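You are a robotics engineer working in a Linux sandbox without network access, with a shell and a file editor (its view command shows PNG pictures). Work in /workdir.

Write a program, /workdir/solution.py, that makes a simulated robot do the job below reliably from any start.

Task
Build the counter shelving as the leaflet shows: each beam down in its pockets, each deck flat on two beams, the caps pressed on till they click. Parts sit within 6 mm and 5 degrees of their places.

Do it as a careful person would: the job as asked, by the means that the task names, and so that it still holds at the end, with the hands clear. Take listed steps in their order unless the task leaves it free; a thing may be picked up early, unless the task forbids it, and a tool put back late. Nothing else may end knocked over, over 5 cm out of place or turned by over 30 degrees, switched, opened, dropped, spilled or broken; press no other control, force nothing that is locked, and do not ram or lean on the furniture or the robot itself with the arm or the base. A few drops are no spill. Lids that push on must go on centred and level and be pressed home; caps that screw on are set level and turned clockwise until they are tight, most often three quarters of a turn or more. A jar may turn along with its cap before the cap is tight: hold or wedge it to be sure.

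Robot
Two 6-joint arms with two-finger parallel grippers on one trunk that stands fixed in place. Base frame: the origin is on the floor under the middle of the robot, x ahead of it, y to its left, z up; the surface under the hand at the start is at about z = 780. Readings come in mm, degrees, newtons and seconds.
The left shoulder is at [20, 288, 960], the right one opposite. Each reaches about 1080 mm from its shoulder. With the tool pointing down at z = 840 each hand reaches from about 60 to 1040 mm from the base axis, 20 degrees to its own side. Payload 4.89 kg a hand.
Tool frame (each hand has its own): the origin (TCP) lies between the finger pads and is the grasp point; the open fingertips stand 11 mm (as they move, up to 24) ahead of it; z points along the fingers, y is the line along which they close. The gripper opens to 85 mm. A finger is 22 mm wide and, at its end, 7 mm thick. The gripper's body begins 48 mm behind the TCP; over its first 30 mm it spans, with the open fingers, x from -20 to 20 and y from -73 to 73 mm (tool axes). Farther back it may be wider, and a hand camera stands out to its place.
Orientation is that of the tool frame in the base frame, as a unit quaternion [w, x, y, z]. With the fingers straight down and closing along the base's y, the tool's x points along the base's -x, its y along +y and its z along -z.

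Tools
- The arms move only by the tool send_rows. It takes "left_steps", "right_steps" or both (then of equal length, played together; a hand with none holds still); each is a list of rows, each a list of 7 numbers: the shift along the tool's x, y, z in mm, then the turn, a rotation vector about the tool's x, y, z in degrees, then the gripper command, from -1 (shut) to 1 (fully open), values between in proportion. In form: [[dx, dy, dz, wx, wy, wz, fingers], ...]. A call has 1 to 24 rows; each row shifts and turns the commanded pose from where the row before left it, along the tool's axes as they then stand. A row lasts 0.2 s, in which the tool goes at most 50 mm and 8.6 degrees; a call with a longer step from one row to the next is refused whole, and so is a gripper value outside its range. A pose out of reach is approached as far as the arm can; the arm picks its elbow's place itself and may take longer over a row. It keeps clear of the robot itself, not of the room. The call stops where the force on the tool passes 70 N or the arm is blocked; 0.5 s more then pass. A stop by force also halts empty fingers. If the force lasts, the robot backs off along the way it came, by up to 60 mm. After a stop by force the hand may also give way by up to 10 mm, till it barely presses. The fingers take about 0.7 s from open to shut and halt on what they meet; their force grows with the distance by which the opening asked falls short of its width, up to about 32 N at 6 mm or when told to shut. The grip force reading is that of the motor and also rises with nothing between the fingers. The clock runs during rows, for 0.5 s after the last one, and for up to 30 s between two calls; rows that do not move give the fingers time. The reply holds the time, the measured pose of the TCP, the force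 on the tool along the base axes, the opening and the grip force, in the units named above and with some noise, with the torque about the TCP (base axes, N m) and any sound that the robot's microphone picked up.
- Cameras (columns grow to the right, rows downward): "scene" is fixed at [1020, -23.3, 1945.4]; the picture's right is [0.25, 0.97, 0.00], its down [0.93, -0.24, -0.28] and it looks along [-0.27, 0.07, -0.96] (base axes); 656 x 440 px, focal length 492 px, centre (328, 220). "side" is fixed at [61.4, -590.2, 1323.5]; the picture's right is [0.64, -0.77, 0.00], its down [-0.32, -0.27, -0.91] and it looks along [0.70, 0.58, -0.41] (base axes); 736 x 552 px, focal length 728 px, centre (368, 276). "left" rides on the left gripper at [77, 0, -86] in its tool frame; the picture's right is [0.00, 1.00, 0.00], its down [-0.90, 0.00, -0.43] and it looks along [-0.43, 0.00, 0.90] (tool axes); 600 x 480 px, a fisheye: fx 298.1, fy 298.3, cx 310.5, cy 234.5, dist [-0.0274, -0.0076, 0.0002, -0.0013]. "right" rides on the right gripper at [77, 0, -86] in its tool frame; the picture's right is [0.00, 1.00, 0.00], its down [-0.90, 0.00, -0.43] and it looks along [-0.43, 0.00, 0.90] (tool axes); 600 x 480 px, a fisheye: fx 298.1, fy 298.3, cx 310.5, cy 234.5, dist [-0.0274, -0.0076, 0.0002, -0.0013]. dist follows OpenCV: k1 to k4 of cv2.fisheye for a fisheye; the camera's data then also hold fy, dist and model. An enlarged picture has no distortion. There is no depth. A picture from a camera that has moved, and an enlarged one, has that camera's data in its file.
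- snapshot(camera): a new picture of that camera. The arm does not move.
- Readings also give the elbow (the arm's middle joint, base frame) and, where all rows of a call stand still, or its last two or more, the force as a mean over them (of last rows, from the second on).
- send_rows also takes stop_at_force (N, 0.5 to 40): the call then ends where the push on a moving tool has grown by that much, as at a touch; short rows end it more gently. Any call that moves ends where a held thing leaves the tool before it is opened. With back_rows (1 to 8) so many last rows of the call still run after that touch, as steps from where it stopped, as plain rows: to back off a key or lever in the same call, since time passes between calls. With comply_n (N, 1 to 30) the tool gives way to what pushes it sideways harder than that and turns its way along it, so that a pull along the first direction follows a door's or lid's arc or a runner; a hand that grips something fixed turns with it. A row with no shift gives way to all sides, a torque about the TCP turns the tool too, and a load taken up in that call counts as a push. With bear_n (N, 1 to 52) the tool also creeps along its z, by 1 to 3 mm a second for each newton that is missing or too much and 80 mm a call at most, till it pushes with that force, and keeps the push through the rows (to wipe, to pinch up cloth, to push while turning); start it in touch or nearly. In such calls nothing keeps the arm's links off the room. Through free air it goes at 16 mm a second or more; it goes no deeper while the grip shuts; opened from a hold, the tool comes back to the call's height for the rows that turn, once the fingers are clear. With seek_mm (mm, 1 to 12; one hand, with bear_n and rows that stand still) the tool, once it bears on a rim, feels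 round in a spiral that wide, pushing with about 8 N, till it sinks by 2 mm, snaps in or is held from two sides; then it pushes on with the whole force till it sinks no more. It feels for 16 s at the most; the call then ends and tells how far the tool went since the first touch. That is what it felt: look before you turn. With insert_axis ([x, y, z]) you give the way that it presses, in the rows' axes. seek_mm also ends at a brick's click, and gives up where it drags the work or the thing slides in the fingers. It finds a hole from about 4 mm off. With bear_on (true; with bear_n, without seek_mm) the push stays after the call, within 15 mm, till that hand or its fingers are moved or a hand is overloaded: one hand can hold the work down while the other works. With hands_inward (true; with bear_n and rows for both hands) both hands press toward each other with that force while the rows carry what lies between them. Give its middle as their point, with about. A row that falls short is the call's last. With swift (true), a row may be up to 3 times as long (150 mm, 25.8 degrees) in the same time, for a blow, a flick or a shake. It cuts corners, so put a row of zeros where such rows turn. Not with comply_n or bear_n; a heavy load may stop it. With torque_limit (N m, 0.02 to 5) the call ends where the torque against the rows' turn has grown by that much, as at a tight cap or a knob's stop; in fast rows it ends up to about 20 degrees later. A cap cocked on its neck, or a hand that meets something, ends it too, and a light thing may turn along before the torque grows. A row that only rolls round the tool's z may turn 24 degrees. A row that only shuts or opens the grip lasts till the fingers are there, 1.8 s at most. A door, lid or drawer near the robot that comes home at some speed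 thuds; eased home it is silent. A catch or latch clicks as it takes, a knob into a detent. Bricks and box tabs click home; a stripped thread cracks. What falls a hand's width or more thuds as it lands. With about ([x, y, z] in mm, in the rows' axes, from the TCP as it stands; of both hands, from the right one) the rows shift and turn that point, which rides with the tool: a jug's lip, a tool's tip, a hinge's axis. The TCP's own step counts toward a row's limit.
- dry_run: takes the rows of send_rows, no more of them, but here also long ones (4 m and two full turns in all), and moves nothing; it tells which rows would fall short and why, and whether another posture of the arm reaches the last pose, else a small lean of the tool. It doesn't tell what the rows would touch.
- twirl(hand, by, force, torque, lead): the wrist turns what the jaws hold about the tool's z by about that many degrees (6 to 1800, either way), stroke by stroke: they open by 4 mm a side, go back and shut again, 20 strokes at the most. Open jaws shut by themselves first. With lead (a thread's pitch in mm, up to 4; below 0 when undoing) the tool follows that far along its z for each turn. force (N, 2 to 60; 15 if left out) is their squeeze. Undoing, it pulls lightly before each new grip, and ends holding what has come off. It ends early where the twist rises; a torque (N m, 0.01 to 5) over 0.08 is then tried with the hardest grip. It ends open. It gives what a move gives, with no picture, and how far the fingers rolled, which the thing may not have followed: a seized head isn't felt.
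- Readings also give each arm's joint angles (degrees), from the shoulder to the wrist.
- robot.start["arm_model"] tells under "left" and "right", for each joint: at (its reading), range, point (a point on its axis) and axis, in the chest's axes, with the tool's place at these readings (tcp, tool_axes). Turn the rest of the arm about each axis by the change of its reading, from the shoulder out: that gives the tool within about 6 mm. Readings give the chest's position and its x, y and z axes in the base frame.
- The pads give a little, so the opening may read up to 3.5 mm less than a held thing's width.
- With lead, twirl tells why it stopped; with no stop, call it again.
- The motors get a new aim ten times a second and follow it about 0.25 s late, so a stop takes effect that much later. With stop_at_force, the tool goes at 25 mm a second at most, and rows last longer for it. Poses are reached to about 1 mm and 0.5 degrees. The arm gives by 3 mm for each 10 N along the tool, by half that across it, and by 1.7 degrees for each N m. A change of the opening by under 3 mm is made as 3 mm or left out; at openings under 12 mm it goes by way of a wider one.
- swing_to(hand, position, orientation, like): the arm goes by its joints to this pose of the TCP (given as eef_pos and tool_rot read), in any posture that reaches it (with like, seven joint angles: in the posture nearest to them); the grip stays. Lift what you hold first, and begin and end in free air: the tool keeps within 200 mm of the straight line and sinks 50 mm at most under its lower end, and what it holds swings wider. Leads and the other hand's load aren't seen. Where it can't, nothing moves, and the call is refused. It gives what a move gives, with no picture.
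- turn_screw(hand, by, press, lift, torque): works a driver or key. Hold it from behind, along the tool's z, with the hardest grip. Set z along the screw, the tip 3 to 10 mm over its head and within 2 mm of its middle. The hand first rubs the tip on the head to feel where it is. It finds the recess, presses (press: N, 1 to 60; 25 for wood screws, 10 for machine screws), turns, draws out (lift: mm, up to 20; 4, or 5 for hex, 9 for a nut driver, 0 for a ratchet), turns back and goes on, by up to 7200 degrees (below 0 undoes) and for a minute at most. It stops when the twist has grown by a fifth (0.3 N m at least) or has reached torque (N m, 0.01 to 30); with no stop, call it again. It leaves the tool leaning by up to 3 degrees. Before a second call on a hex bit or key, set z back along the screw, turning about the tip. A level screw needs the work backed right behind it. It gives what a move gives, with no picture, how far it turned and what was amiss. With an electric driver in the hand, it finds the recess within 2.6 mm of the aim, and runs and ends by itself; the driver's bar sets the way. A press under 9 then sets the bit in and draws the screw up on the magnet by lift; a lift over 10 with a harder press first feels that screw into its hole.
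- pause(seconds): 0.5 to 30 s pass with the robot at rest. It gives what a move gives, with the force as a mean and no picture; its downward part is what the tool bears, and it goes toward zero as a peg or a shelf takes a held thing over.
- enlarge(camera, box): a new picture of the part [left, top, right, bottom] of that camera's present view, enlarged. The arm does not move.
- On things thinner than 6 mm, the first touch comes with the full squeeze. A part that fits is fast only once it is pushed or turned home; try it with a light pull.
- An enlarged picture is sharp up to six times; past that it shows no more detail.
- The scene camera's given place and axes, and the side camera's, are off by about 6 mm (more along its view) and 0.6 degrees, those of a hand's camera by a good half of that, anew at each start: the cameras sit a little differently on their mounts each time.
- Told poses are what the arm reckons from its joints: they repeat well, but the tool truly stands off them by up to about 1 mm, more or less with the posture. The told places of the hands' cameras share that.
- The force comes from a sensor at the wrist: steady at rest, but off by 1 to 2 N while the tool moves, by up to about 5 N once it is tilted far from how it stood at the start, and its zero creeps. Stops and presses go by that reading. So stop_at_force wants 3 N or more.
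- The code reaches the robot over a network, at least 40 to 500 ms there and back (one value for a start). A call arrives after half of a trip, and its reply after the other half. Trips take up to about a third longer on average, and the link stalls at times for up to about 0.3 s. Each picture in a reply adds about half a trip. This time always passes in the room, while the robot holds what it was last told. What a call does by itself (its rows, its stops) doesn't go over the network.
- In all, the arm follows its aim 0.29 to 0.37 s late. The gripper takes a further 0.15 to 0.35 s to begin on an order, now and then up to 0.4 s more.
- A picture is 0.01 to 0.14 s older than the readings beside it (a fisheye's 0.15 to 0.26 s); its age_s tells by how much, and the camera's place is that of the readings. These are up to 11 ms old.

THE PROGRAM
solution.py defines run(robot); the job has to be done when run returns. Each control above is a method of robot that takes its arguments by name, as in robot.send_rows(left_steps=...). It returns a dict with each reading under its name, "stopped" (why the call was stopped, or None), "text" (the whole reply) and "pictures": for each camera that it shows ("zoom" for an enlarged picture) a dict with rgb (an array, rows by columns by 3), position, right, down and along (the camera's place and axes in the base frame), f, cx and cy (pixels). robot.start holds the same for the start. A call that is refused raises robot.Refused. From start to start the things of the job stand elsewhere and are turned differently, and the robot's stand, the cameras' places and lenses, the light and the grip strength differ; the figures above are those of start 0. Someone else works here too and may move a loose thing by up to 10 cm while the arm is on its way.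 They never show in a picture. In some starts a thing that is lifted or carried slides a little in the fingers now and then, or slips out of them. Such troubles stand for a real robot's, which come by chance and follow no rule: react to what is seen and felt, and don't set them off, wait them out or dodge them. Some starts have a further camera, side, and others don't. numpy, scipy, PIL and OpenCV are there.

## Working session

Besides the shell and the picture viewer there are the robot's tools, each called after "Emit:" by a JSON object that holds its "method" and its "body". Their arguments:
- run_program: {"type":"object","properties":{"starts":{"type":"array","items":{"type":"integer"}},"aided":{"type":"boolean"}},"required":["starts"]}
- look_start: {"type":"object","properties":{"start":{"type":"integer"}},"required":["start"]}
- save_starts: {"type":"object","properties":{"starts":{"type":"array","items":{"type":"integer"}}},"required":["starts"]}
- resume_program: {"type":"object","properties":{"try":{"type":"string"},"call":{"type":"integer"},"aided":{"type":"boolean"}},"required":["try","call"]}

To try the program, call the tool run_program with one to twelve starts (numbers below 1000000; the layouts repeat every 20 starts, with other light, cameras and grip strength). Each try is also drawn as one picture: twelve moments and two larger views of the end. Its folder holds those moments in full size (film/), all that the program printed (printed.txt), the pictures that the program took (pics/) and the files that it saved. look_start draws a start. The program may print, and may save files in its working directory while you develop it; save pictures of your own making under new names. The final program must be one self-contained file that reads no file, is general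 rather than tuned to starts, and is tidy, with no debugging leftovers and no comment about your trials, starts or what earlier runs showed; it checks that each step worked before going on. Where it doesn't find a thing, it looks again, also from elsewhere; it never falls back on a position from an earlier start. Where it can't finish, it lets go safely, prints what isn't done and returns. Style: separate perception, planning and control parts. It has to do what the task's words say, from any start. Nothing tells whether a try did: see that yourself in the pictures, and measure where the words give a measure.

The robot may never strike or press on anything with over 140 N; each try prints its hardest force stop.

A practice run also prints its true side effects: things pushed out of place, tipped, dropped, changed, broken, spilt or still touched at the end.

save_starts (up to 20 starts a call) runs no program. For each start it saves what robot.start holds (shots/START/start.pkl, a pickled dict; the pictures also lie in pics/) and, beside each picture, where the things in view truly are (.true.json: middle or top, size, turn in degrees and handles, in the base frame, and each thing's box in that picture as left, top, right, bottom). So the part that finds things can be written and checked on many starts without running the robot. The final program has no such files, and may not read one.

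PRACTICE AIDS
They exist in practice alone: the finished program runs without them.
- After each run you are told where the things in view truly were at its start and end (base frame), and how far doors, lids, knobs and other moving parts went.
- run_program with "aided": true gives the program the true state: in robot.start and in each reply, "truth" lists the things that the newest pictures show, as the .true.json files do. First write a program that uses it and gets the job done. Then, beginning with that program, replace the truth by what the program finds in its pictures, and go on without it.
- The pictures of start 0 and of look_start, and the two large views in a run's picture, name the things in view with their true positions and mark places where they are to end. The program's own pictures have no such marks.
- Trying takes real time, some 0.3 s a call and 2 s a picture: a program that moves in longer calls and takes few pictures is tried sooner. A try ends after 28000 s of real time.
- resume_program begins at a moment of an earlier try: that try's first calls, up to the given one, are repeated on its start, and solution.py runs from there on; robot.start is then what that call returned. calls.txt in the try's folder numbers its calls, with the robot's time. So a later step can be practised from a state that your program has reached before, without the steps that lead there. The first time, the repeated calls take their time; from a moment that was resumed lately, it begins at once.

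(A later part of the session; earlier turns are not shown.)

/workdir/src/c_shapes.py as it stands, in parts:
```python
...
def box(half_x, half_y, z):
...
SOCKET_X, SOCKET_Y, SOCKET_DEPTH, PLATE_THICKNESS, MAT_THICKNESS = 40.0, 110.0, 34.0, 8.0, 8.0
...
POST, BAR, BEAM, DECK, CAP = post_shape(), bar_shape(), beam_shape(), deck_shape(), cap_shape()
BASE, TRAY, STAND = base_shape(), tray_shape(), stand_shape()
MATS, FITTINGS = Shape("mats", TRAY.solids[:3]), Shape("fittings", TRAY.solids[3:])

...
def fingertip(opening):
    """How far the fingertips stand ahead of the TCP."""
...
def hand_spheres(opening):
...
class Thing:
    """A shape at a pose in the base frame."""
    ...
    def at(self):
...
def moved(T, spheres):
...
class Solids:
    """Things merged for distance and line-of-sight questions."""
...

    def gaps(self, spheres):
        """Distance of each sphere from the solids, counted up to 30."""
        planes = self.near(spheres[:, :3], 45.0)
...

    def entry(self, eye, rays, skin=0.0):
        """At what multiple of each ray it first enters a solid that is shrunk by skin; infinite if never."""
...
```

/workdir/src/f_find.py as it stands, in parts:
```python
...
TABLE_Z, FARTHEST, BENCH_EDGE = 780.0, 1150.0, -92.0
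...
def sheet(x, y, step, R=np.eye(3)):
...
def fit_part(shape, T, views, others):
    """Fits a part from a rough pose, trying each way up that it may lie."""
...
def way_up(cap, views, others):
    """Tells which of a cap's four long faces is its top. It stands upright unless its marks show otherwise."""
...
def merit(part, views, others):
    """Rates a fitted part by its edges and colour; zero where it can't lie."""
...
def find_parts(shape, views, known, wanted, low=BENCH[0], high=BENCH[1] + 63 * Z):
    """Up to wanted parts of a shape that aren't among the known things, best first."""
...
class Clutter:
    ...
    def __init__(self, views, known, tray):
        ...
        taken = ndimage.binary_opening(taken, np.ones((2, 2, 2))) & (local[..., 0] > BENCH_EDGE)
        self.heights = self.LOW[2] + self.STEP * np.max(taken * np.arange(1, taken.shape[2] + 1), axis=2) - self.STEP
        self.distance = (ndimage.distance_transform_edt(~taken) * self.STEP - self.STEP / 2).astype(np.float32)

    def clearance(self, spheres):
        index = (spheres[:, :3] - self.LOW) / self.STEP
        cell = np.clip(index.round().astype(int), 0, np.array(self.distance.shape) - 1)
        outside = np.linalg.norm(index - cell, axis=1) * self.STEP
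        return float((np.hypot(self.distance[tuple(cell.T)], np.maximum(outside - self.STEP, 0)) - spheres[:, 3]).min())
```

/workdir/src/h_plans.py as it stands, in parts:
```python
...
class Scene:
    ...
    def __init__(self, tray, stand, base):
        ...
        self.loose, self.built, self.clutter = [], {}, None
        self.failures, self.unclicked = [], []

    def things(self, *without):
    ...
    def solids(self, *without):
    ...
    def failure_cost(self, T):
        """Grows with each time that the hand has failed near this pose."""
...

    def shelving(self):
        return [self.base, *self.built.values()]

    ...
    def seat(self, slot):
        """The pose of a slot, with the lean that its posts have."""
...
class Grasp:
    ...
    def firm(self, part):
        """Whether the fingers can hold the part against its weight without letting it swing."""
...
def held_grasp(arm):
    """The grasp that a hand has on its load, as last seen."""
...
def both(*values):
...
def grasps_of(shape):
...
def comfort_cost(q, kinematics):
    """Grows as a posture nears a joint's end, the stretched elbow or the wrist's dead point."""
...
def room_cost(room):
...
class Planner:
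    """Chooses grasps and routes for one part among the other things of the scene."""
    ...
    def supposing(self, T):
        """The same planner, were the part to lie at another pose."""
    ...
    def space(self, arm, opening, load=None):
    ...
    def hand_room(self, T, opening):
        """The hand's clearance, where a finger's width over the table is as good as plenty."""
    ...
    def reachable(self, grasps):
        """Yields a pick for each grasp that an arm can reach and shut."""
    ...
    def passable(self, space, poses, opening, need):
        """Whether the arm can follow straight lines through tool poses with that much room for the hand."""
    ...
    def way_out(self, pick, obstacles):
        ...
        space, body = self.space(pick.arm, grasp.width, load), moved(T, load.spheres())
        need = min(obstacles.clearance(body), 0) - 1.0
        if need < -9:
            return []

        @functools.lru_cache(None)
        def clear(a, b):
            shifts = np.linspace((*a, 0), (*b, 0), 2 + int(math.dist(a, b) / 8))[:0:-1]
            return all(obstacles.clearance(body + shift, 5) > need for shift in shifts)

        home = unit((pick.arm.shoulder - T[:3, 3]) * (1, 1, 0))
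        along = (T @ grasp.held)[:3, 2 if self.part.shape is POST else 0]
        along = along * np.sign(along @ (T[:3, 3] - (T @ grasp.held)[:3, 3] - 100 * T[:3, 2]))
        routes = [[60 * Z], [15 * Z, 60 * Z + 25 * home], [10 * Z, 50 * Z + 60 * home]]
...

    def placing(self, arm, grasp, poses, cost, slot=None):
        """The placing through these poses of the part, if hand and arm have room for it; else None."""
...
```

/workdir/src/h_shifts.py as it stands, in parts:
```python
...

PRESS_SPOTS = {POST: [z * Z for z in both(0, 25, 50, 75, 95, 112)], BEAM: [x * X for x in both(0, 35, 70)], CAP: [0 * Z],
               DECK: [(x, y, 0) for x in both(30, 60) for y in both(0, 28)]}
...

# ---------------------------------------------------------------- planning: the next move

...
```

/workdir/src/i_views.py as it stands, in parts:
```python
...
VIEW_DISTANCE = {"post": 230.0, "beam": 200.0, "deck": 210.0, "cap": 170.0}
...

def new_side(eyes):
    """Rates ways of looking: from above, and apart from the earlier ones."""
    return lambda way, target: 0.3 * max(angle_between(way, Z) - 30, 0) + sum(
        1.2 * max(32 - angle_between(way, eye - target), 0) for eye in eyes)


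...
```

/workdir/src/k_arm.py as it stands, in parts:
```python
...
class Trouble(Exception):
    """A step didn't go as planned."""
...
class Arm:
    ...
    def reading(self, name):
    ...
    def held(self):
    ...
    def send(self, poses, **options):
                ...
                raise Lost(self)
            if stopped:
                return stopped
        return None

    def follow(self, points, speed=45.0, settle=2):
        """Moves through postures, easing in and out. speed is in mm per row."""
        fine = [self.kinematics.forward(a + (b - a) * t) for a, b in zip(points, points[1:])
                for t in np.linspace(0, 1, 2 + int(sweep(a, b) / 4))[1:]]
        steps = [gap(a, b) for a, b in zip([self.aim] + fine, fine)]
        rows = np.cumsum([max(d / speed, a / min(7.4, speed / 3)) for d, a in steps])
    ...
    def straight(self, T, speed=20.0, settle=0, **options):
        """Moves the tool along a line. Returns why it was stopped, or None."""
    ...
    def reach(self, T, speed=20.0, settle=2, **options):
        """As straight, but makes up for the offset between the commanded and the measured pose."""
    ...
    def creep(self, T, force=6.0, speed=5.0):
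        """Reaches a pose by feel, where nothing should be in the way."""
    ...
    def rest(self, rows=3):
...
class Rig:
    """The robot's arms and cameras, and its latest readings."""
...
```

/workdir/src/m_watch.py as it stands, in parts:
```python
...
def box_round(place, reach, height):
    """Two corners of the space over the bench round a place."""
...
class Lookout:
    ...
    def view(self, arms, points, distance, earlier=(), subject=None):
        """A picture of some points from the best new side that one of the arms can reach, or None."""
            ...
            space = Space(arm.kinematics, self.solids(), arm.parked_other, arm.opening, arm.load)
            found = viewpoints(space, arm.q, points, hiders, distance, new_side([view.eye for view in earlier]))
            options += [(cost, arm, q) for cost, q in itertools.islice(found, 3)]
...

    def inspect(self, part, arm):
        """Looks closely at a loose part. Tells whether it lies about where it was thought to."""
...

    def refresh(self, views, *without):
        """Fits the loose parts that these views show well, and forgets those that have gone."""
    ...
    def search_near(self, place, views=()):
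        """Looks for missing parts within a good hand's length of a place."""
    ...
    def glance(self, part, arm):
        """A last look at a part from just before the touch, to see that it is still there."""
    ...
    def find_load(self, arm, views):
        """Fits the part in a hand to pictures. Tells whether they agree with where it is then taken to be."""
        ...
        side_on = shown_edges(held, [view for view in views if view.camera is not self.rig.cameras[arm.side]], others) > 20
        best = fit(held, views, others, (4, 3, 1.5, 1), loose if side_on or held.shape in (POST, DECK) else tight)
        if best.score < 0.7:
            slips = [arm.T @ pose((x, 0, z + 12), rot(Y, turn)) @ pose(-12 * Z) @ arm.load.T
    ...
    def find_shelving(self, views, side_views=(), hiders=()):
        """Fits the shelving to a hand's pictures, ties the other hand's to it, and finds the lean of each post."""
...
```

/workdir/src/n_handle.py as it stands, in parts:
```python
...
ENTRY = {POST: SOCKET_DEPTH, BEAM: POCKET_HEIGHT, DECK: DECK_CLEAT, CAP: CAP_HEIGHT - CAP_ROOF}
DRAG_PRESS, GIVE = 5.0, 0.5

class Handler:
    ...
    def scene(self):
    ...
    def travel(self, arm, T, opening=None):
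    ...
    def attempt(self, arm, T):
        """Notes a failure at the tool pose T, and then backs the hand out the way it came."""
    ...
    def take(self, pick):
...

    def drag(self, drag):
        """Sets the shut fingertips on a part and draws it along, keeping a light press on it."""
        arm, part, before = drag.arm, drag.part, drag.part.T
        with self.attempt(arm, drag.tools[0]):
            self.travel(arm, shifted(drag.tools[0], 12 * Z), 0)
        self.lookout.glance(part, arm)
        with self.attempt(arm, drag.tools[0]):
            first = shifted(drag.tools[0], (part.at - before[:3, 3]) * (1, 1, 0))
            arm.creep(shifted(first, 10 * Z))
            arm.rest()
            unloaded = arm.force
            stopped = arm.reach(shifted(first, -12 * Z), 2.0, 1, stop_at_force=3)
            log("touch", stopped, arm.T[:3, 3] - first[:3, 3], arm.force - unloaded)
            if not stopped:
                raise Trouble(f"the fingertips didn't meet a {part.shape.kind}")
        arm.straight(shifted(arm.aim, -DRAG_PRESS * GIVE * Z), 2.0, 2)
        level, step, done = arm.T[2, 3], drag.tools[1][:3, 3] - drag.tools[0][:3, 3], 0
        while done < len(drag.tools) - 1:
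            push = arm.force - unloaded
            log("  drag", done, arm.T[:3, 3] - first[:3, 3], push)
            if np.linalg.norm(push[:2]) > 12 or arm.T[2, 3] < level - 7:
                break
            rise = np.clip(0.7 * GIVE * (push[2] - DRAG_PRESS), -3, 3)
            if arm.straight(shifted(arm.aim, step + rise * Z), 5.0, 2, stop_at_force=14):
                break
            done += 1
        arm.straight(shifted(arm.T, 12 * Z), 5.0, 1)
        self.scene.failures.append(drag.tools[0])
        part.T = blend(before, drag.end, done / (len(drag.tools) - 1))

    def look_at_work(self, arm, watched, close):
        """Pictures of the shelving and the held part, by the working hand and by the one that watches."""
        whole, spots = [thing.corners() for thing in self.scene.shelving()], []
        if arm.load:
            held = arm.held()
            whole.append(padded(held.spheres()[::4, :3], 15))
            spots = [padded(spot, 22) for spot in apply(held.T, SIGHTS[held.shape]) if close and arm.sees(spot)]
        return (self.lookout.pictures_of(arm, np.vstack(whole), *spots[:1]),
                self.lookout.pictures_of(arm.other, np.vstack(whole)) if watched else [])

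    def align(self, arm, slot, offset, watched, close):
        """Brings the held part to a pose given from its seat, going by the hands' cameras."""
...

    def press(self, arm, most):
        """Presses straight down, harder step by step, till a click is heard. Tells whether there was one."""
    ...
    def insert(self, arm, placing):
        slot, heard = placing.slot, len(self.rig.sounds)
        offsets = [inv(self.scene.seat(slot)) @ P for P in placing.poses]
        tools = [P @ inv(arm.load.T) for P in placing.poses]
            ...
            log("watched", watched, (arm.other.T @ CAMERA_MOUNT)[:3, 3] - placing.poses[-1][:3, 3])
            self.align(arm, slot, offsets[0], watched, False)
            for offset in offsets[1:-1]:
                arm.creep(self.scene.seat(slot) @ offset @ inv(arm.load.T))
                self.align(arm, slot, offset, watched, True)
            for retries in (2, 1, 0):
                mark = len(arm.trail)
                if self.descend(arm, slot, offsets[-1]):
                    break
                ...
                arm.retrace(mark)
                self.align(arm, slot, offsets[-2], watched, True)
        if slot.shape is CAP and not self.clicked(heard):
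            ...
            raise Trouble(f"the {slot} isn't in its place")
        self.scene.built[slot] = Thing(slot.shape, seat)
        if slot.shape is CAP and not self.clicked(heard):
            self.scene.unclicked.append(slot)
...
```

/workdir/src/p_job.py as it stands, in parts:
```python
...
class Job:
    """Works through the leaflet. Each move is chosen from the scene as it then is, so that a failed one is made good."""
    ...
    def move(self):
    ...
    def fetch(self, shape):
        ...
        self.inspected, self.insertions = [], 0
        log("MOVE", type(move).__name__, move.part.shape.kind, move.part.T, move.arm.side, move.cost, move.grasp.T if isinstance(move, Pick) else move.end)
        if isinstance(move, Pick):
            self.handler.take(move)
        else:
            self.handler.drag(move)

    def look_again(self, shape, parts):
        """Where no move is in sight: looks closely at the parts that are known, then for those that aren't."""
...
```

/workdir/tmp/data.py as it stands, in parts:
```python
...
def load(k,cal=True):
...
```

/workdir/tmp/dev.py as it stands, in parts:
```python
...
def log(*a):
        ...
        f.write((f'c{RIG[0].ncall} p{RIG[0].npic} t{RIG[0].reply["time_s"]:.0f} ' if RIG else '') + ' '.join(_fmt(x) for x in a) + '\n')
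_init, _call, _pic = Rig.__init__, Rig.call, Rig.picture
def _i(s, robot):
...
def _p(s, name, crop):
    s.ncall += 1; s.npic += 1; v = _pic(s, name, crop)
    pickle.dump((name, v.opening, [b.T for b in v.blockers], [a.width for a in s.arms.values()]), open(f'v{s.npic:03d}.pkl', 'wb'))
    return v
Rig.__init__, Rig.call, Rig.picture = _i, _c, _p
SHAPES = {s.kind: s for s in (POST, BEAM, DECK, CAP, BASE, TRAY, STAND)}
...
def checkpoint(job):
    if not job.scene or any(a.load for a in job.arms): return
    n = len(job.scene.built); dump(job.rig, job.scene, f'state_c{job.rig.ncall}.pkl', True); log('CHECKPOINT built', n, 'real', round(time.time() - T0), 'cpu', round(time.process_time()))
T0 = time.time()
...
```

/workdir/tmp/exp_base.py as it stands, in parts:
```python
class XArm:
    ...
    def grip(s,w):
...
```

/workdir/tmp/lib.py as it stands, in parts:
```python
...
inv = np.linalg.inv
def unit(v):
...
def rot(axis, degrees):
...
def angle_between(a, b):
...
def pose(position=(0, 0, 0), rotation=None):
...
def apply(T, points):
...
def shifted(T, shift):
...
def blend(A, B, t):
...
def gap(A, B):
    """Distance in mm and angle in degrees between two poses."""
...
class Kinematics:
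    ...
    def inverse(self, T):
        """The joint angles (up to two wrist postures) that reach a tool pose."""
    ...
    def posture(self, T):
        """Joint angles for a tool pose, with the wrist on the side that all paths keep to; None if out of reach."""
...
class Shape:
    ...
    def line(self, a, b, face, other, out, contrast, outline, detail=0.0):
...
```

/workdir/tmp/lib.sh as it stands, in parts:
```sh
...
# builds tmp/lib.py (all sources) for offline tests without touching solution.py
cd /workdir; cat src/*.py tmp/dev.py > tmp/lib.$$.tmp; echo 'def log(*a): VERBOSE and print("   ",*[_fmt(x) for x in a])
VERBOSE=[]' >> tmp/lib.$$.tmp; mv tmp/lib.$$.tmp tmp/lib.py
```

```bash
cd /workdir; cp -r src tmp/src_026; python3 - <<'E'
import re
def sub(f,a,b,cnt=1):
    s=open(f).read(); assert s.count(a)>=1,(f,a); assert cnt!=1 or s.count(a)==1,(f,a,s.count(a)); open(f,'w').write(s.replace(a,b))
# --- arm: keep the aim in step with the robot's commanded pose
sub('src/k_arm.py','''            if stopped:
                return stopped
        return None
''','''            if stopped:
                return stopped
        distance, angle = gap(self.T, self.aim)
        if distance > 3 + 0.7 * np.linalg.norm(self.force) or angle > 2 + 3 * np.linalg.norm(self.reading("wrist_torque")) \\
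                or not self.kinematics.inverse(self.aim):
            # Where the arm falls short of a pose, later rows count from where it got.
            self.aim = self.T
        return None
''')
# --- clutter gaps
sub('src/f_find.py','''    def clearance(self, spheres):
        index =''','''    def gaps(self, spheres):
        index =''')
sub('src/f_find.py','''        return float((np.hypot(self.distance[tuple(cell.T)], np.maximum(outside - self.STEP, 0)) - spheres[:, 3]).min())
''','''        return np.hypot(self.distance[tuple(cell.T)], np.maximum(outside - self.STEP, 0)) - spheres[:, 3]

    def clearance(self, spheres):
        return float(self.gaps(spheres).min())
''')
sub('src/f_find.py','''        self.heights = self.LOW[2] + self.STEP * np.max(taken * np.arange(1, taken.shape[2] + 1), axis=2) - self.STEP
''','')
sub('src/h_plans.py','''        need = min(obstacles.clearance(body), 0) - 1.0
        if need < -9:
            return []
''','''        need, clutter = min(obstacles.clearance(body), 0) - 1.0, self.scene.clutter
        berth = np.minimum(clutter.gaps(body), 12) - 4
        if need < -9:
            return []
''')
sub('src/h_plans.py','''            return all(obstacles.clearance(body + shift, 5) > need for shift in shifts)
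''','''            return all(obstacles.clearance(body + shift, 5) > need and (clutter.gaps(body + shift) > berth).all() for shift in shifts)
''')
sub('src/h_plans.py','''        self.failures, self.unclicked = [], []
''','''        self.failures, self.unclicked, self.drag_side = [], [], 0
''')
sub('src/h_plans.py','''    def shelving(self):''','''    def floats(self, part, *without):
        """Whether nothing that is known would bear a part in this pose."""
        return self.solids(*without).clearance(part.spheres() - (0, 0, 4, 0), 1) > -0.5

    def shelving(self):''')
# --- views
sub('src/i_views.py','''def new_side(eyes):
    """Rates ways of looking: from above, and apart from the earlier ones."""
    return lambda way, target: 0.3 * max(angle_between(way, Z) - 30, 0) + sum(
        1.2 * max(32 - angle_between(way, eye - target), 0) for eye in eyes)
''','''def new_side(eyes, subject):
    """Rates ways of looking: from above, and apart from the earlier ones. A long subject is to be seen round its length."""
    length = subject.T[:3, :3] @ LENGTHS.get(subject.shape, 0 * Z) if subject else 0 * Z
    across = np.eye(3) - 0.8 * np.outer(length, length)
    return lambda way, target: 0.3 * max(angle_between(way, Z) - 30, 0) + sum(
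        1.2 * max(32 - angle_between(across @ way, across @ (eye - target)), 0) for eye in eyes)
''')
sub('src/c_shapes.py','''MATS, FITTINGS =''','''LENGTHS = {POST: Z, BEAM: X}
MATS, FITTINGS =''')
sub('src/h_plans.py','''        along = (T @ grasp.held)[:3, 2 if self.part.shape is POST else 0]
''','''        along = (T @ grasp.held)[:3, :3] @ LENGTHS.get(self.part.shape, X)
''')
sub('src/m_watch.py','new_side([view.eye for view in earlier]))','new_side([view.eye for view in earlier], subject))')
s=open('src/m_watch.py').read()
a=s.index('    def inspect(self'); b=s.index('    def refresh(self')
s=s[:a]+'''    def inspect(self, part, arm, *other_poses):
        """Looks closely at a loose part. Tells whether it lies about where it was thought to, or at one of the other poses."""
        shape, poses = part.shape, (part.T, *other_poses)
        points = np.vstack([apply(T, shape.spheres[::1 + len(poses) * len(shape.spheres) // 24, :3]) for T in poses])
        views = self.views([arm], points, VIEW_DISTANCE[shape.kind], 2, part)
        others = self.scene.things(part)
        tries = [fit(part, views, others, (3, 1.5, 1), np.full(6, 2.0)), fit(part, views, others)]
        tries = [way_up(tried, views, others) if shape is CAP else tried for tried in tries]
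        tries += [fit_part(shape, T, views, others) for T in poses]
        merits = [merit(tried, views, others) - 0.1 * self.scene.floats(tried, part) - 0.015 * min(k, 2) for k, tried in enumerate(tries)]
        log("inspect", shape.kind, part.at, merits, [gap(t.T, part.T) for t in tries])
        if max(merits) < 0.55:
            tries += find_parts(shape, views, others, 1, *box_round(points.mean(0), 200, 63))
            merits += [tried.merit - 0.1 for tried in tries[len(merits):]]
            log("  wider", merits[-1], tries[-1].at)
        if max(merits) > 0.42:
            part.T = tries[int(np.argmax(merits))].T
            self.refresh(views, part)
            return True
        self.scene.loose.remove(part)
        self.search_near(part.at, views)
        return False

'''+s[b:]
s=s.replace('''        best = fit(held, views, others, (4, 3, 1.5, 1), loose if side_on or held.shape in (POST, DECK) else tight)
''','''        well_seen = side_on or held.shape in (POST, DECK)
        sag = unit(arm.T[:3, 1] * arm.T[2, 1] - Z)
        sunk = [Thing(held.shape, shifted(held.T, depth * sag)) for depth in (0, 5, 10)[:3 if well_seen else 1]]
        best = best_fit(sunk, views, others, (4, 3, 1.5, 1), loose if well_seen else tight)
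''')
open('src/m_watch.py','w').write(s)

# --- drags
s=open('src/h_shifts.py').read()
a=s.index('PRESS_SPOTS ='); b=s.index('# ---------------------------------------------------------------- planning: the next move')
s=s[:a]+'''PRESS_SPOTS = {POST: [z * Z for z in both(0, 25, 50, 75, 95, 112)], BEAM: [x * X for x in both(0, 35, 70)], CAP: [0 * Z], DECK: []}
PUSH_SPOTS = {POST: [z * Z for z in both(0, 38, 75, 113)], BEAM: [x * X for x in both(0, 60)], CAP: [0 * Z],
              DECK: [(0, y, 20) for y in both(0, 24)] + [(x, y, 2) for x in both(0, 55) for y in both(28)]}
GYRATION = {POST: 110.0, BEAM: 80.0, DECK: 70.0, CAP: 12.0}
FINGERTIP_CORNERS = np.vstack([box(11, 6.6, (fingertip(0),) * 2), box(7.5, 12.5, (fingertip(0) - 6,) * 2)])
DRAG_STEP = 15.0


class Drag:
    """A way to move a part along with the shut fingertips, pressed on its top or set against its side."""

    def __init__(self, arm, part, tools, end, pressed, side):
        self.arm, self.part, self.tools, self.end, self.pressed, self.side, self.cost = arm, part, tools, end, pressed, side, 0.0


def trailed(part, contact, step, count):
    """Yields the poses of a part that is drawn along by one point, step by step."""
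    T, local = part.T, apply(inv(part.T), contact)
    for _ in range(count):
        point = apply(T, local)
        lever = (point - T[:3, 3]) * (1, 1, 0)
        turn = math.degrees(np.cross(lever, step)[2] / (GYRATION[part.shape] ** 2 + lever @ lever))
        T = pose(point + step, rot(Z, turn)) @ pose(-point) @ T
        yield T


class DragPlanner(Planner):
    """Finds how to draw a part that no grasp can lift toward a place where one can."""

    def marks(self, T):
        corners = self.part.shape.solids[0]
        return apply(T, corners[[0, 7]])[:, :2].ravel()

    def goals(self, poses):
        """The marks of poses, and a toll for lying far out."""
        return np.array([self.marks(T) for T in poses]), np.array([0.8 * max(T[0, 3] - 960, 0) for T in poses])

    def remaining(self, T, goals):
        marks, tolls = goals
        return np.sort(np.linalg.norm(marks - self.marks(T), axis=1) / math.sqrt(2) + tolls)[:4].mean()

    def blocked(self, obstacles):
        """A test of whether the part, moved to another pose, runs into the obstacles or comes close to the clutter."""
        spheres, clutter = self.part.shape.spheres[::1 + len(self.part.shape.spheres) // 90], self.scene.clutter
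        start = moved(self.part.T, spheres)
        rise = min(max(start[:, 2] - start[:, 3]) - TABLE_Z, MAT_THICKNESS) if self.part.shape is POST else self.part.shape is DECK and 3.0
        rise = (rise > 3 and np.ptp(start[:, 2]) > 3 or self.part.shape is DECK) * rise * Z
        least, berth = np.minimum(obstacles.gaps(start), 0) - 3, np.minimum(clutter.gaps(start), 25) - 5
        return lambda T: (obstacles.gaps(moved(shifted(T, rise), spheres)) < least).any() or (clutter.gaps(moved(T, spheres)) < berth).any()

    def handy_poses(self, side):
        """The nearest poses to its left (1) or right (-1) from which the part can be lifted with ease."""
        part, blocked = self.part, self.blocked(self.fixed)
        grasps = [g for g in grasps_of(part.shape) if (part.T @ g.T)[2, 2] < -0.5 and g.firm(part)]
        grasps = sorted(grasps, key=lambda g: g.cost)[:90]
        poses = [pose(part.at + shift * (1, side, 1), rot(Z, yaw) @ part.T[:3, :3])
                 for shift in sheet((-320, 160), (0, 440), 40) for yaw in range(-120, 121, 20)]
        poses.sort(key=lambda T: self.remaining(part.T, self.goals([T])))

        def handy(T):
            if any(blocked(blend(part.T, T, t)) for t in (1, 0.5, 0.25, 0.75)) or blocked(shifted(T, 45 * Z)):
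                return False
            picks = self.supposing(T).reachable(grasps)
            return any(pick.cost - pick.grasp.cost < 3 and self.hand_room(shifted(pick.T, 40 * Z), pick.opening) > 9
                       and pick.arm.kinematics.posture(shifted(pick.T, 70 * Z)) is not None for pick in picks)

        return list(itertools.islice(filter(handy, poses[:1200]), 20))

    def contacts(self):
        """The points of the part's surface that the fingertips may take it by, each with the way into the surface."""
        part, found = self.part, {}
        level = [sign * unit(axis * (1, 1, 0)) for axis in part.T[:3, :3].T if abs(axis[2]) < 0.5 for sign in (1, -1)]
        for spot, way in [*itertools.product(PRESS_SPOTS[part.shape], [-Z]), *itertools.product(PUSH_SPOTS[part.shape], level)]:
            outside = apply(part.T, spot) - 300 * way
            depth = Solids([part]).entry(outside, way[None])[0]
            if depth < 300:
                found[tuple(np.round(np.r_[(outside + depth * way) / 12, way]))] = outside + depth * way, way
        return list(found.values())

    def touches(self, arm, contact, way):
        """Tool poses that set the shut fingertips on a point of the surface, each with its cost and the pose just before it."""
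        outward, own, pressed = contact - arm.shoulder, Solids([self.part]), way[2] < 0
        fingers = hand_spheres(0)[hand_spheres(0)[:, 2] > -40]
        for swing, pitch, roll in itertools.product(range(-90, 91, 15), (18, 27, 38, 52, 70), both(15, 45, 75)):
            R = rot(Z, math.degrees(math.atan2(outward[1], outward[0])) + swing) @ rot(Y, pitch + 90) @ rot(Z, roll + 180)
            tips = FINGERTIP_CORNERS @ R.T
            T = before = pose(contact - tips[tips[:, 2].argmin()] - 3.0 * (not pressed) * Z, R)
            if arm.kinematics.posture(T) is None:
                continue
            if not pressed:
                backs = np.arange(0, 50, 4.0)
                gaps = own.gaps((moved(T, fingers) - backs[:, None, None] * np.r_[way, 0]).reshape(-1, 4)).reshape(len(backs), -1).min(1)
                T, before = (shifted(T, -backs[np.argmax(gaps > least)] * way) for least in (-1.0, 4.0))
            q = arm.kinematics.posture(before)
            room = -1 if q is None or q[2] < 10 else self.hand_room(before, 0)
            if room > 2 and own.clearance(moved(before, hand_spheres(0)), 5) > (-1.5 if pressed else 3.5) and self.space(arm, 0).arm_room(q) > 4:
                cost = 2 * room_cost(room) + comfort_cost(q, arm.kinematics) + 0.1 * abs(roll) + self.scene.failure_cost(before)
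                yield cost + 0.1 * abs(pitch - 45), arm, before, T

    def strokes(self, contact, way, goals):
        """Straight draws of one point that bring the part nearer to the goals: the cost, step, count and end pose."""
        blocked, crowded, start = self.blocked(self.fixed), self.blocked(self.solids), self.remaining(self.part.T, goals)
        for bearing in range(0, 360, 15):
            step, toll, best = DRAG_STEP * rot(Z, bearing) @ X, 0.0, 5.0
            lever = (contact - self.part.at) @ unit(step)
            for count, T in enumerate(trailed(self.part, contact, step, 14), 1):
                gain = start - self.remaining(T, goals)
                glancing = not way[2] and angle_between(T[:3, :3] @ self.part.T[:3, :3].T @ way, step) > 33
                if gain < best - 25 or glancing or blocked(T):
                    break
                toll += 4 * crowded(T) + 0.01 * max(-lever, 0)
                if gain - toll > best:
                    best = gain - toll
                    yield 0.7 * start - best * (0.75 if way[2] else 1), step, count, T

    def drag(self):
        """The draw that gains most, with its cost, or None. It keeps to the side of the last one if it can."""
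        sides = [(side, self.goals(poses)) for side in (1, -1) for poses in [self.handy_poses(side)] if poses]
        options = []
        for contact, way in self.contacts() if sides else ():
            strokes = [(cost + 60 * (side == -self.scene.drag_side), side, *rest)
                       for side, goals in sides for cost, *rest in self.strokes(contact, way, goals)]
            touches = sorted((touch for arm in self.arms if strokes for touch in self.touches(arm, contact, way)), key=lambda touch: touch[0])
            options += [(0.6 * awkward + cost, way[2] < 0, *touch, *stroke)
                        for cost, *stroke in strokes for awkward, *touch in touches[:4] + touches[4::1 + len(touches) // 8]]
        for cost, pressed, arm, before, T, side, step, count, end in sorted(options, key=lambda option: option[0]):
            tools = [before] + [shifted(T, k * step) for k in range(1, count + 1)]
            q = arm.kinematics.posture(tools[-1])
            if q is not None and q[2] > 10 and self.hand_room(tools[-1], 0) > 2 \\
                    and self.passable(self.space(arm, 0), [shifted(before, 12 * Z), before, tools[-1], shifted(tools[-1], 12 * Z)], 0, 2):
                return cost, Drag(arm, self.part, tools, end, pressed, side)
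        return None


'''+s[b:]
s=s.replace('''        rise = min(max(start[:, 2] - start[:, 3]) - TABLE_Z, MAT_THICKNESS) if self.part.shape is POST else self.part.shape is DECK and 3.0
        rise = (rise > 3 and np.ptp(start[:, 2]) > 3 or self.part.shape is DECK) * rise * Z
''','''        slope = np.ptp(apply(self.part.T, self.part.shape.solids[0])[:, 2].reshape(2, 2, 2).mean(self.THICKNESS[self.part.shape]))
        rise = (slope > 3) * min(slope, MAT_THICKNESS) * Z
''') if False else s.replace('''        rise = min(max(start[:, 2] - start[:, 3]) - TABLE_Z, MAT_THICKNESS) if self.part.shape is POST else self.part.shape is DECK and 3.0
        rise = (rise > 3 and np.ptp(start[:, 2]) > 3 or self.part.shape is DECK) * rise * Z
''','''        slope = np.ptp(np.sort(apply(self.part.T, self.part.shape.solids[0])[:, 2])[:4])
        rise = (slope > 3) * min(slope, MAT_THICKNESS) * Z
''')
open('src/h_shifts.py','w').write(s)

s=open('src/n_handle.py').read()
a=s.index('    def drag(self'); b=s.index('    def look_at_work(self')
s=s[:a]+'''    def drag(self, drag):
        """Moves a part along with the shut fingertips. Returns the pose that it should then have."""
        arm, part, planned = drag.arm, drag.part, drag.part.T
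        with self.attempt(arm, drag.tools[0]):
            self.travel(arm, shifted(drag.tools[0], 12 * Z), 0)
        self.lookout.glance(part, arm)
        tools = [shifted(T, (part.at - planned[:3, 3]) * (1, 1, 0)) for T in drag.tools]
        with self.attempt(arm, drag.tools[0]):
            arm.creep(shifted(tools[0], 10 * Z))
            done = self.draw(arm, tools) if drag.pressed else self.push(arm, tools)
        arm.straight(shifted(arm.T, 12 * Z - 6 * (not drag.pressed) * unit(tools[-1][:3, 3] - tools[0][:3, 3])), 5.0, 1, stop_at_force=8)
        self.scene.failures.append(drag.tools[0])
        self.scene.drag_side = drag.side
        return blend(planned, drag.end, done)

    def draw(self, arm, tools):
        """Presses on a part from above and keeps that press along the tool poses. Returns the share of the way that it held."""
        arm.rest()
        unloaded = arm.force
        stopped = arm.reach(shifted(tools[0], -12 * Z), 2.0, 1, stop_at_force=3)
        log("touch", bool(stopped), arm.T[:3, 3] - tools[0][:3, 3], arm.force - unloaded)
        if not stopped:
            raise Trouble("the fingertips didn't meet the part that they were to draw")
        arm.straight(shifted(arm.aim, -DRAG_PRESS * GIVE * Z), 2.0, 2)
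        level = arm.T[2, 3]
        for done, (A, B) in enumerate(zip(tools, tools[1:])):
            push = arm.force - unloaded
            log("  drag", done, arm.T[:3, 3] - tools[0][:3, 3], push)
            rise = np.clip(0.7 * GIVE * (push[2] - DRAG_PRESS), -3, 3)
            if np.linalg.norm(push[:2]) > 12 or arm.T[2, 3] < level - 7 \\
                    or arm.straight(shifted(arm.aim, B[:3, 3] - A[:3, 3] + rise * Z), 5.0, 2, stop_at_force=14):
                return max(done - 1, 0) / (len(tools) - 1)
        return 1.0

    def push(self, arm, tools):
        """Sets the fingertips down beside a part and pushes it along. Returns the share of the way that it went."""
        if arm.reach(tools[0], 2.0, 1, stop_at_force=4):
            if arm.T[2, 3] > tools[0][2, 3] + 3:
                raise Trouble("the fingertips met something beside the part that they were to push")
            arm.straight(shifted(arm.T, 2 * Z), 2.0, 1)
        way = (tools[-1][:3, 3] - tools[0][:3, 3]) * (1, 1, 0)
        stopped = arm.straight(shifted(arm.aim, way), 5.0, 2, stop_at_force=8)
        log("push", bool(stopped), arm.T[:3, 3] - tools[0][:3, 3], way, arm.force)
        return float(np.clip((arm.T[:3, 3] - tools[0][:3, 3]) @ way / (way @ way), 0, 1))

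'''+s[b:]
s=s.replace('DRAG_PRESS, GIVE = 5.0, 0.5','DRAG_PRESS, GIVE = 8.0, 0.5')
a=s.index('    def align(self'); b=s.index('    def press(self')
s=s[:a]+'''    def locate(self, arm, slot, watched, close):
        """Finds the shelving and the held part anew."""
        views, side_views = self.look_at_work(arm, watched, close)
        self.lookout.find_shelving(views, side_views, [arm.held()])
        if not self.lookout.find_load(arm, views + side_views):
            raise Trouble(f"the {slot} isn't where the fingers took it")

    def align(self, arm, slot, offsets, grip, watched, close):
        """Brings the held part to the first of the poses, given from its seat, that were planned for this grip."""
        for _ in range(3):
            self.locate(arm, slot, watched, close)
            poses = [self.scene.seat(slot) @ offset for offset in offsets]
            slid = np.greater(gap(inv(grip), inv(arm.load.T)), (2.5, 1.5)).any()
            if slid and not Planner(self.scene, arm.held(), [arm]).placing(arm, held_grasp(arm), poses, 0.0, slot):
                raise Trouble(f"the {slot} has slid too far in the fingers")
            distance, angle = gap(arm.held().T, poses[0])
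            log("align", poses[0][:3, 3] - arm.held().at, angle, slid)
            arm.creep(poses[0] @ inv(arm.load.T), 5.0, 4.0)
            if distance < 2.5 and angle < 1.5:
                return

    def descend(self, arm, slot, offset, watched):
        """Lowers the held part onto its seat, with more force only once it has entered. Tells whether it got there."""
        def height():
            return arm.held().at[2] - (self.scene.seat(slot) @ offset)[2, 3]

        margin = 4 if slot.shape is CAP else 2.5
        for force in (6, 12, 20):
            stopped = arm.reach(shifted(self.scene.seat(slot) @ offset, -7 * Z) @ inv(arm.load.T), 3.0, 1, stop_at_force=force)
            log("descend", force, bool(stopped), arm.held().at - (self.scene.seat(slot) @ offset)[:3, 3], arm.force, arm.reading("wrist_torque"))
            if abs(height()) > margin and force < 20:
                self.locate(arm, slot, watched, False)
                log("  then", height())
            if not stopped or height() < margin or height() > ENTRY[slot.shape] - 4:
                break
        if not stopped:
            arm.straight(arm.T, 5.0, 1)
        return -4 < height() < margin

'''+s[b:]
s=s.replace('''        slot, heard = placing.slot, len(self.rig.sounds)
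''','''        slot, heard, grip = placing.slot, len(self.rig.sounds), arm.load.T
''')
s=s.replace('''            self.align(arm, slot, offsets[0], watched, False)
            for offset in offsets[1:-1]:
                arm.creep(self.scene.seat(slot) @ offset @ inv(arm.load.T))
                self.align(arm, slot, offset, watched, True)
''','''            self.align(arm, slot, offsets, grip, watched, False)
            for k in range(1, len(offsets) - 1):
                arm.creep(self.scene.seat(slot) @ offsets[k] @ inv(arm.load.T), 5.0)
                self.align(arm, slot, offsets[k:], grip, watched, True)
''')
s=s.replace('if self.descend(arm, slot, offsets[-1]):','if self.descend(arm, slot, offsets[-1], watched):')
s=s.replace('self.align(arm, slot, offsets[-2], watched, True)','self.align(arm, slot, offsets[-2:], grip, watched, True)')
s=s.replace('''        self.scene.built[slot] = Thing(slot.shape, seat)
''','''        self.scene.built[slot], self.scene.drag_side = Thing(slot.shape, seat), 0
''')
open('src/n_handle.py','w').write(s)
sub('src/p_job.py','''        if isinstance(move, Pick):
            self.handler.take(move)
        else:
            self.handler.drag(move)
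''','''        if isinstance(move, Pick):
            return self.handler.take(move)
        before, move.part.T = move.part.T, self.handler.drag(move)
        if self.lookout.inspect(move.part, move.arm, before):
            self.inspected.append(move.part)
''')
sub('src/p_job.py','move.grasp.T if isinstance(move, Pick) else move.end)','*([move.grasp.T] if isinstance(move, Pick) else [move.end, move.pressed, move.tools[0][:3, 3]]))')
# dev: keep the scene with each picture; memory
sub('tmp/dev.py',"[a.width for a in s.arms.values()]), open(","[a.width for a in s.arms.values()], JOB and JOB[0].scene and brief(JOB[0])), open(")
sub('tmp/dev.py',"Rig.__init__, Rig.call,","""JOB = []
def brief(job):
    sc = job.scene
    return {'things': [t and (t.shape.kind, t.T) for t in [sc.tray, sc.stand, sc.base] + sc.loose], 'built': [((s.shape.kind, s.i, s.j, s.level), t.T) for s, t in sc.built.items()],
            'held': [(a.load.shape.kind, a.held().T) for a in job.arms if a.load]}
_jinit = Job.__init__
def _j(s, rig): _jinit(s, rig); JOB[:] = [s]
Job.__init__ = _j
Rig.__init__, Rig.call,""")
sub('tmp/dev.py',"'cpu', round(time.process_time()))","'cpu', round(time.process_time()), 'MB', __import__('resource').getrusage(0).ru_maxrss // 1024)")
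E
cat tmp/plan1.py; cat tmp/top.py | head -40
```

```text
from top import *
def job(k):
    sc=scene_of(k); msg=f'== {k}\n'; slots=leaflet()[0]; ims=[]; rng=np.random.default_rng(k)
    for it in range(14):
        if not slots: break
        t0=time.time(); posts=[t for t in sc.loose if t.shape is POST]; pls=[DragPlanner(sc,p,ARMS,slots) for p in posts]
        best=lambda it: min(filter(None,it),key=lambda o:o[0],default=None)
        d=best(pl.direct(grasps_of(POST)) for pl in pls)
        if d:
            cost,pick=d; pl=pls[posts.index(pick.part)]; pc=pl.insertion(pick.arm,pick.grasp); g=pick.grasp
            msg+=f' direct {pick.arm.side[0]} z{g.spot[2]:.0f} c{pick.cost:.0f}+{pc.cost:.0f} {time.time()-t0:.0f}s;'
            sc.loose.remove(pick.part); slots.remove(pc.slot); sc.built[pc.slot]=Thing(POST,pc.poses[-1]); continue
        d=best(pl.removal(grasps_of(POST)) for pl in pls) or best(pl.removal(skew_grasps_of(POST)) for pl in pls)
        if d:
            cost,pick=d; pl=pls[posts.index(pick.part)]; pc=pl.staging(pick.arm,pick.grasp)
            msg+=f' STAGE {"skew" if pick.grasp not in grasps_of(POST) else ""} z{pick.grasp.spot[2]:.0f} c{cost:.0f} -> {say(Thing(POST,pc.poses[-1]))} {time.time()-t0:.0f}s;'
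            ims.append(top(sc,[Thing(POST,pc.poses[-1])],title=f'{k} stage',S=.3)[0]); pick.part.T=pc.poses[-1]; continue
        d=best(pl.drag() for pl in pls)
        if not d: msg+=f' STUCK {[say(p) for p in posts]} {time.time()-t0:.0f}s'; break
        cost,dr=d; z=dr.tools[0][:3,2]
        msg+=f' DRAG {dr.arm.side[0]} c{cost:.0f} n{len(dr.tools)-1} az{math.degrees(math.atan2(z[1],z[0])):.0f} p{math.degrees(math.asin(-z[2])):.0f} {time.time()-t0:.0f}s;'
        im,px=top(sc,[Thing(POST,dr.end)],title=f'{k} drag',S=.3); a,b,c=px([apply(dr.tools[0],22*Z),apply(dr.tools[-1],22*Z),apply(dr.tools[0],-120*Z)])
        cv2.line(im,tuple(a),tuple(b),(0,0,255),2,cv2.LINE_AA,4); cv2.line(im,tuple(a),tuple(c),(0,200,255),2,cv2.LINE_AA,4); ims.append(im)
        dr.part.T=dr.end
    return msg,ims
if __name__=='__main__':
    from multiprocessing import Pool
    cv2.setNumThreads(1); ims=[]
    for m,i in Pool(2).imap(job,[int(a) for a in sys.argv[1:]] or [k for k in KS if k!=14]): print(m,flush=True); ims+=i
    cv2.imwrite('m1.png',grid(ims,5))
from plan0 import *
COL={'post':(40,40,40),'beam':(160,140,0),'deck':(90,160,160),'cap':(0,90,255),'base':(170,130,130),'tray':(190,205,190),'stand':(255,120,200)}
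def top(sc,extra=(),S=0.36,title='',x0=540,x1=1240,yw=1100):
    yc=sc.tray.at[1]; im=np.full((int((x1-x0)*S),int(yw*S),3),245,np.uint8)
    def px(P): P=np.atleast_2d(P); return (np.c_[(yc+yw/2-P[:,1])*S,(x1-P[:,0])*S]*16).round().astype(np.int32)
    occ=np.argwhere(sc.clutter.distance[:,:,:6].min(2)<=0)*8+Clutter.LOW[:2]
    for p in px(occ)//16: cv2.rectangle(im,tuple(p-1),tuple(p+1),(190,190,220),-1)
    for t in [sc.tray,sc.base]+sorted(sc.loose+list(sc.built.values()),key=lambda t:t.at[2])+[sc.stand]+list(extra):
        for n,s in enumerate(t.shape.solids):
            h=cv2.convexHull(px(apply(t.T,s))); c=COL[t.shape.kind]
            if t.shape is STAND: cv2.polylines(im,[h],True,c if n<2 else (255,0,0),1,cv2.LINE_AA,4)
            elif any(t is e for e in extra): cv2.polylines(im,[h],True,(0,0,255),1,cv2.LINE_AA,4)
            else: cv2.fillConvexPoly(im,h,c if t.shape is not TRAY or n<3 else (90,150,210),cv2.LINE_AA,4)
        if t.shape is POST: cv2.circle(im,tuple(px(apply(t.T,(0,0,-118)))[0]),40,(0,220,0),-1,cv2.LINE_AA,4)
    for y in(-420,420): cv2.circle(im,tuple(px([60,y,0])[0]),int(923*S*16),(0,170,0),1,cv2.LINE_AA,4)
    cv2.putText(im,title,(3,14),0,.5,(0,0,255),1); cv2.rectangle(im,(0,0),(im.shape[1]-1,im.shape[0]-1),(0,0,0),1)
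    return im,px
def grid(ims,cols):
    ims=list(ims)+[np.zeros_like(ims[0])]*(-len(ims)%cols)
    return np.vstack([np.hstack(ims[i:i+cols]) for i in range(0,len(ims),cols)])
if __name__=='__main__':
    cv2.imwrite('m1.png',grid([top(scene_of(k),title=str(k))[0] for k in KS if k!=14],4))Traceback (most recent call last):
  File "<stdin>", line 370, in <module>
  File "<stdin>", line 3, in sub
AssertionError: ('tmp/dev.py', 'Rig.__init__, Rig.call,', 2)
```

```bash
cd /workdir; python3 - <<'E'
def sub(f,a,b,cnt=1):
    s=open(f).read(); assert s.count(a)>=1,(f,a); assert cnt!=1 or s.count(a)==1,(f,a,s.count(a)); open(f,'w').write(s.replace(a,b))
sub('tmp/dev.py',"Rig.__init__, Rig.call, Rig.picture = _i","""JOB = []
def brief(job):
    sc = job.scene
    return {'things': [t and (t.shape.kind, t.T) for t in [sc.tray, sc.stand, sc.base] + sc.loose], 'built': [((s.shape.kind, s.i, s.j, s.level), t.T) for s, t in sc.built.items()],
            'held': [(a.load.shape.kind, a.held().T) for a in job.arms if a.load]}
_jinit = Job.__init__
def _j(s, rig): _jinit(s, rig); JOB[:] = [s]
Job.__init__ = _j
Rig.__init__, Rig.call, Rig.picture = _i""")
sub('tmp/dev.py',"'cpu', round(time.process_time()))","'cpu', round(time.process_time()), 'MB', __import__('resource').getrusage(0).ru_maxrss // 1024)")
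E
grep -c "JOB and" tmp/dev.py
cat > tmp/plan1.py <<'E'
from top import *
def simulate(sc,shape,k,count,moves=14):
    msg=f'== {k} {shape.kind}:'; ims=[]
    for it in range(moves):
        if not count: break
        t0=time.time(); parts=[t for t in sc.loose if t.shape is shape]
        mv=next_move(sc,ARMS,parts) or next_move(sc,ARMS,in_the_way(sc,parts))
        if not mv: msg+=f' STUCK {[say(p) for p in parts]} {time.time()-t0:.0f}s'; ims.append(top(sc,title=f'{k} stuck',S=.3)[0]); break
        if isinstance(mv,Pick):
            pl=Planner(sc,mv.part,ARMS); g=mv.grasp; pc=mv.part.shape is shape and pl.insertion(mv.arm,g)
            if pc:
                msg+=f' direct {mv.arm.side[0]} c{mv.cost:.0f} {time.time()-t0:.0f}s;'
                sc.loose.remove(mv.part); sc.built[pc.slot]=Thing(shape,pc.poses[-1]); sc.drag_side=0; count-=1; continue
            pc=pl.staging(mv.arm,g)
            msg+=f' STAGE {mv.part.shape.kind} c{mv.cost:.0f} {time.time()-t0:.0f}s;'
            mv.part.T=pc.poses[-1]; continue
        dr=mv; z=dr.tools[0][:3,2]
        msg+=f' {"PRESS" if dr.pressed else "PUSH"} {dr.arm.side[0]} n{len(dr.tools)-1} az{math.degrees(math.atan2(z[1],z[0])):.0f} p{math.degrees(math.asin(-z[2])):.0f} {time.time()-t0:.0f}s;'
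        im,px=top(sc,[Thing(dr.part.shape,dr.end)],title=f'{k} {"press" if dr.pressed else "push"}',S=.3); a,b,c=px([apply(dr.tools[0],22*Z),apply(dr.tools[-1],22*Z),apply(dr.tools[0],-120*Z)])
        cv2.line(im,tuple(a),tuple(b),(0,0,255),2,cv2.LINE_AA,4); cv2.line(im,tuple(a),tuple(c),(0,200,255),2,cv2.LINE_AA,4); ims.append(im)
        dr.part.T=dr.end; sc.drag_side=dr.side
    return msg,ims
def job(k): return simulate(scene_of(k),POST,k,4)
if __name__=='__main__':
    from multiprocessing import Pool
    cv2.setNumThreads(1); ims=[]
    for m,i in Pool(2).imap(job,[int(a) for a in sys.argv[1:]] or [k for k in KS if k!=14]): print(m,flush=True); ims+=i
    cv2.imwrite('m1.png',grid(ims,4))
E
cat > tmp/u2.py <<'E'
from plan1 import *
from replay import state
def job(a):
    sc,_=state('026_start13',720); d=next(t for t in sc.loose if t.shape is DECK)
    if a: d.T=pose((*a[:2],787),rot(Z,a[2]))
    return simulate(sc,DECK,str(a),1,6)
if __name__=='__main__':
    from multiprocessing import Pool
    ims=[]
    for m,i in Pool(2).imap(job,[None,(1075,360,0),(1080,400,30),(1070,300,90)]): print(m,flush=True); ims+=i
    cv2.imwrite('m1.png',grid(ims,4))
E
cd tmp; export OMP_NUM_THREADS=1; time python3 u2.py
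```

```text
1
== None deck: PUSH l n3 az-79 p52 9s; direct l c5 2s;
== (1075, 360, 0) deck: PUSH l n6 az-31 p52 2s; direct l c15 0s;
== (1080, 400, 30) deck: PUSH l n6 az-30 p52 3s; direct l c6 1s;
== (1070, 300, 90) deck: direct l c23 0s;
real	0m10.947s
user	0m16.974s
sys	0m0.107s
```

```bash
cd /workdir/tmp; export OMP_NUM_THREADS=1; time python3 plan1.py
```

```text
== 0 post: direct r c8 2s; direct r c78 4s; direct r c77 2s; PRESS r n13 az36 p38 19s; PUSH r n8 az10 p52 10s; STAGE post c53 2s; direct r c8 0s;
== 1 post: direct r c10 3s; STAGE post c65 10s; direct r c3 1s; PRESS r n14 az13 p52 8s; STAGE post c78 7s; direct l c14 2s; PUSH r n4 az28 p52 11s; STAGE post c81 3s; direct r c8 0s;
== 2 post: direct r c4 3s; direct r c13 2s; direct r c6 0s; PRESS r n14 az29 p52 6s; direct r c15 1s;
== 3 post: direct r c4 1s; direct r c12 0s; PUSH r n2 az-68 p52 20s; PRESS r n4 az79 p38 17s; PRESS r n3 az15 p38 14s; STAGE post c93 3s; direct r c17 1s; PRESS r n10 az-19 p38 8s; direct r c8 0s;
== 4 post: direct r c8 1s; direct l c10 1s; direct r c83 1s; PRESS r n6 az51 p38 17s; PUSH r n6 az29 p38 8s; PUSH r n5 az81 p27 13s; PUSH r n2 az85 p27 14s; PRESS l n5 az-82 p18 14s; PRESS l n11 az-78 p38 10s; direct l c22 0s;
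== 5 post: direct r c7 4s; direct r c25 3s; STAGE post c78 8s; direct r c8 0s; direct r c80 1s;
== 6 post: direct r c3 3s; direct r c13 2s; direct r c10 0s; direct r c93 1s;
== 7 post: direct r c11 1s; STAGE post c54 4s; direct r c12 1s; PRESS r n10 az-10 p52 10s; STAGE post c53 3s; direct r c20 1s; STUCK ['[1010   46  787] az-117 el0 roll0'] 5s
== 8 post: direct r c31 12s; direct r c74 18s; direct r c79 3s; PRESS r n4 az33 p38 13s; PUSH r n5 az15 p52 14s; PRESS r n7 az53 p38 12s; PUSH r n6 az-2 p52 10s; STAGE post c53 2s; direct r c8 0s;
== 9 post: direct r c10 2s; direct l c13 1s; direct r c6 1s; PRESS r n14 az33 p38 15s; direct r c79 1s;
== 10 post: direct r c6 2s; direct r c8 1s; PRESS r n14 az59 p38 26s; direct r c89 6s; PUSH r n3 az5 p38 6s; PUSH r n13 az23 p38 7s; direct r c42 1s;
== 11 post: direct r c7 3s; direct r c16 2s; direct l c52 4s; PUSH r n5 az-23 p52 12s; direct r c10 0s;
== 12 post: direct r c15 12s; direct r c46 11s; direct r c51 19s; STAGE post c82 3s; direct r c4 1s;
== 13 post: direct r c14 2s; direct l c16 1s; direct r c53 2s; PRESS r n14 az13 p38 11s; PRESS r n7 az32 p38 11s; direct r c15 0s;
== 15 post: direct r c3 3s; direct r c10 1s; direct r c13 1s; PRESS r n12 az53 p52 9s; direct r c79 1s;
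== 16 post: direct r c3 2s; direct l c27 1s; STAGE post c79 8s; direct r c20 1s; PRESS r n12 az10 p38 10s; PRESS r n7 az14 p52 10s; PUSH r n4 az12 p52 8s; PUSH r n3 az9 p38 8s; PRESS r n6 az-11 p38 9s; PUSH r n5 az-14 p38 7s; PUSH r n2 az-34 p38 6s; PUSH r n2 az-71 p52 5s; PRESS r n2 az-36 p38 3s; PUSH r n2 az-19 p38 4s;
== 17 post: direct r c46 2s; STAGE post c78 4s; direct r c8 0s; PUSH r n6 az70 p52 31s; STAGE post c69 2s; direct r c7 0s; PRESS r n10 az57 p38 15s; PRESS r n14 az2 p38 9s; direct r c80 1s;
== 18 post: direct r c14 14s; direct r c14 12s; direct r c40 9s; STAGE post c74 10s; direct r c7 0s;
== 19 post: direct r c4 4s; direct r c8 2s; direct r c18 1s; STUCK ['[976  20 787] az-84 el0 roll0'] 4s
real	6m31.033s
user	12m30.938s
sys	0m0.815s
```

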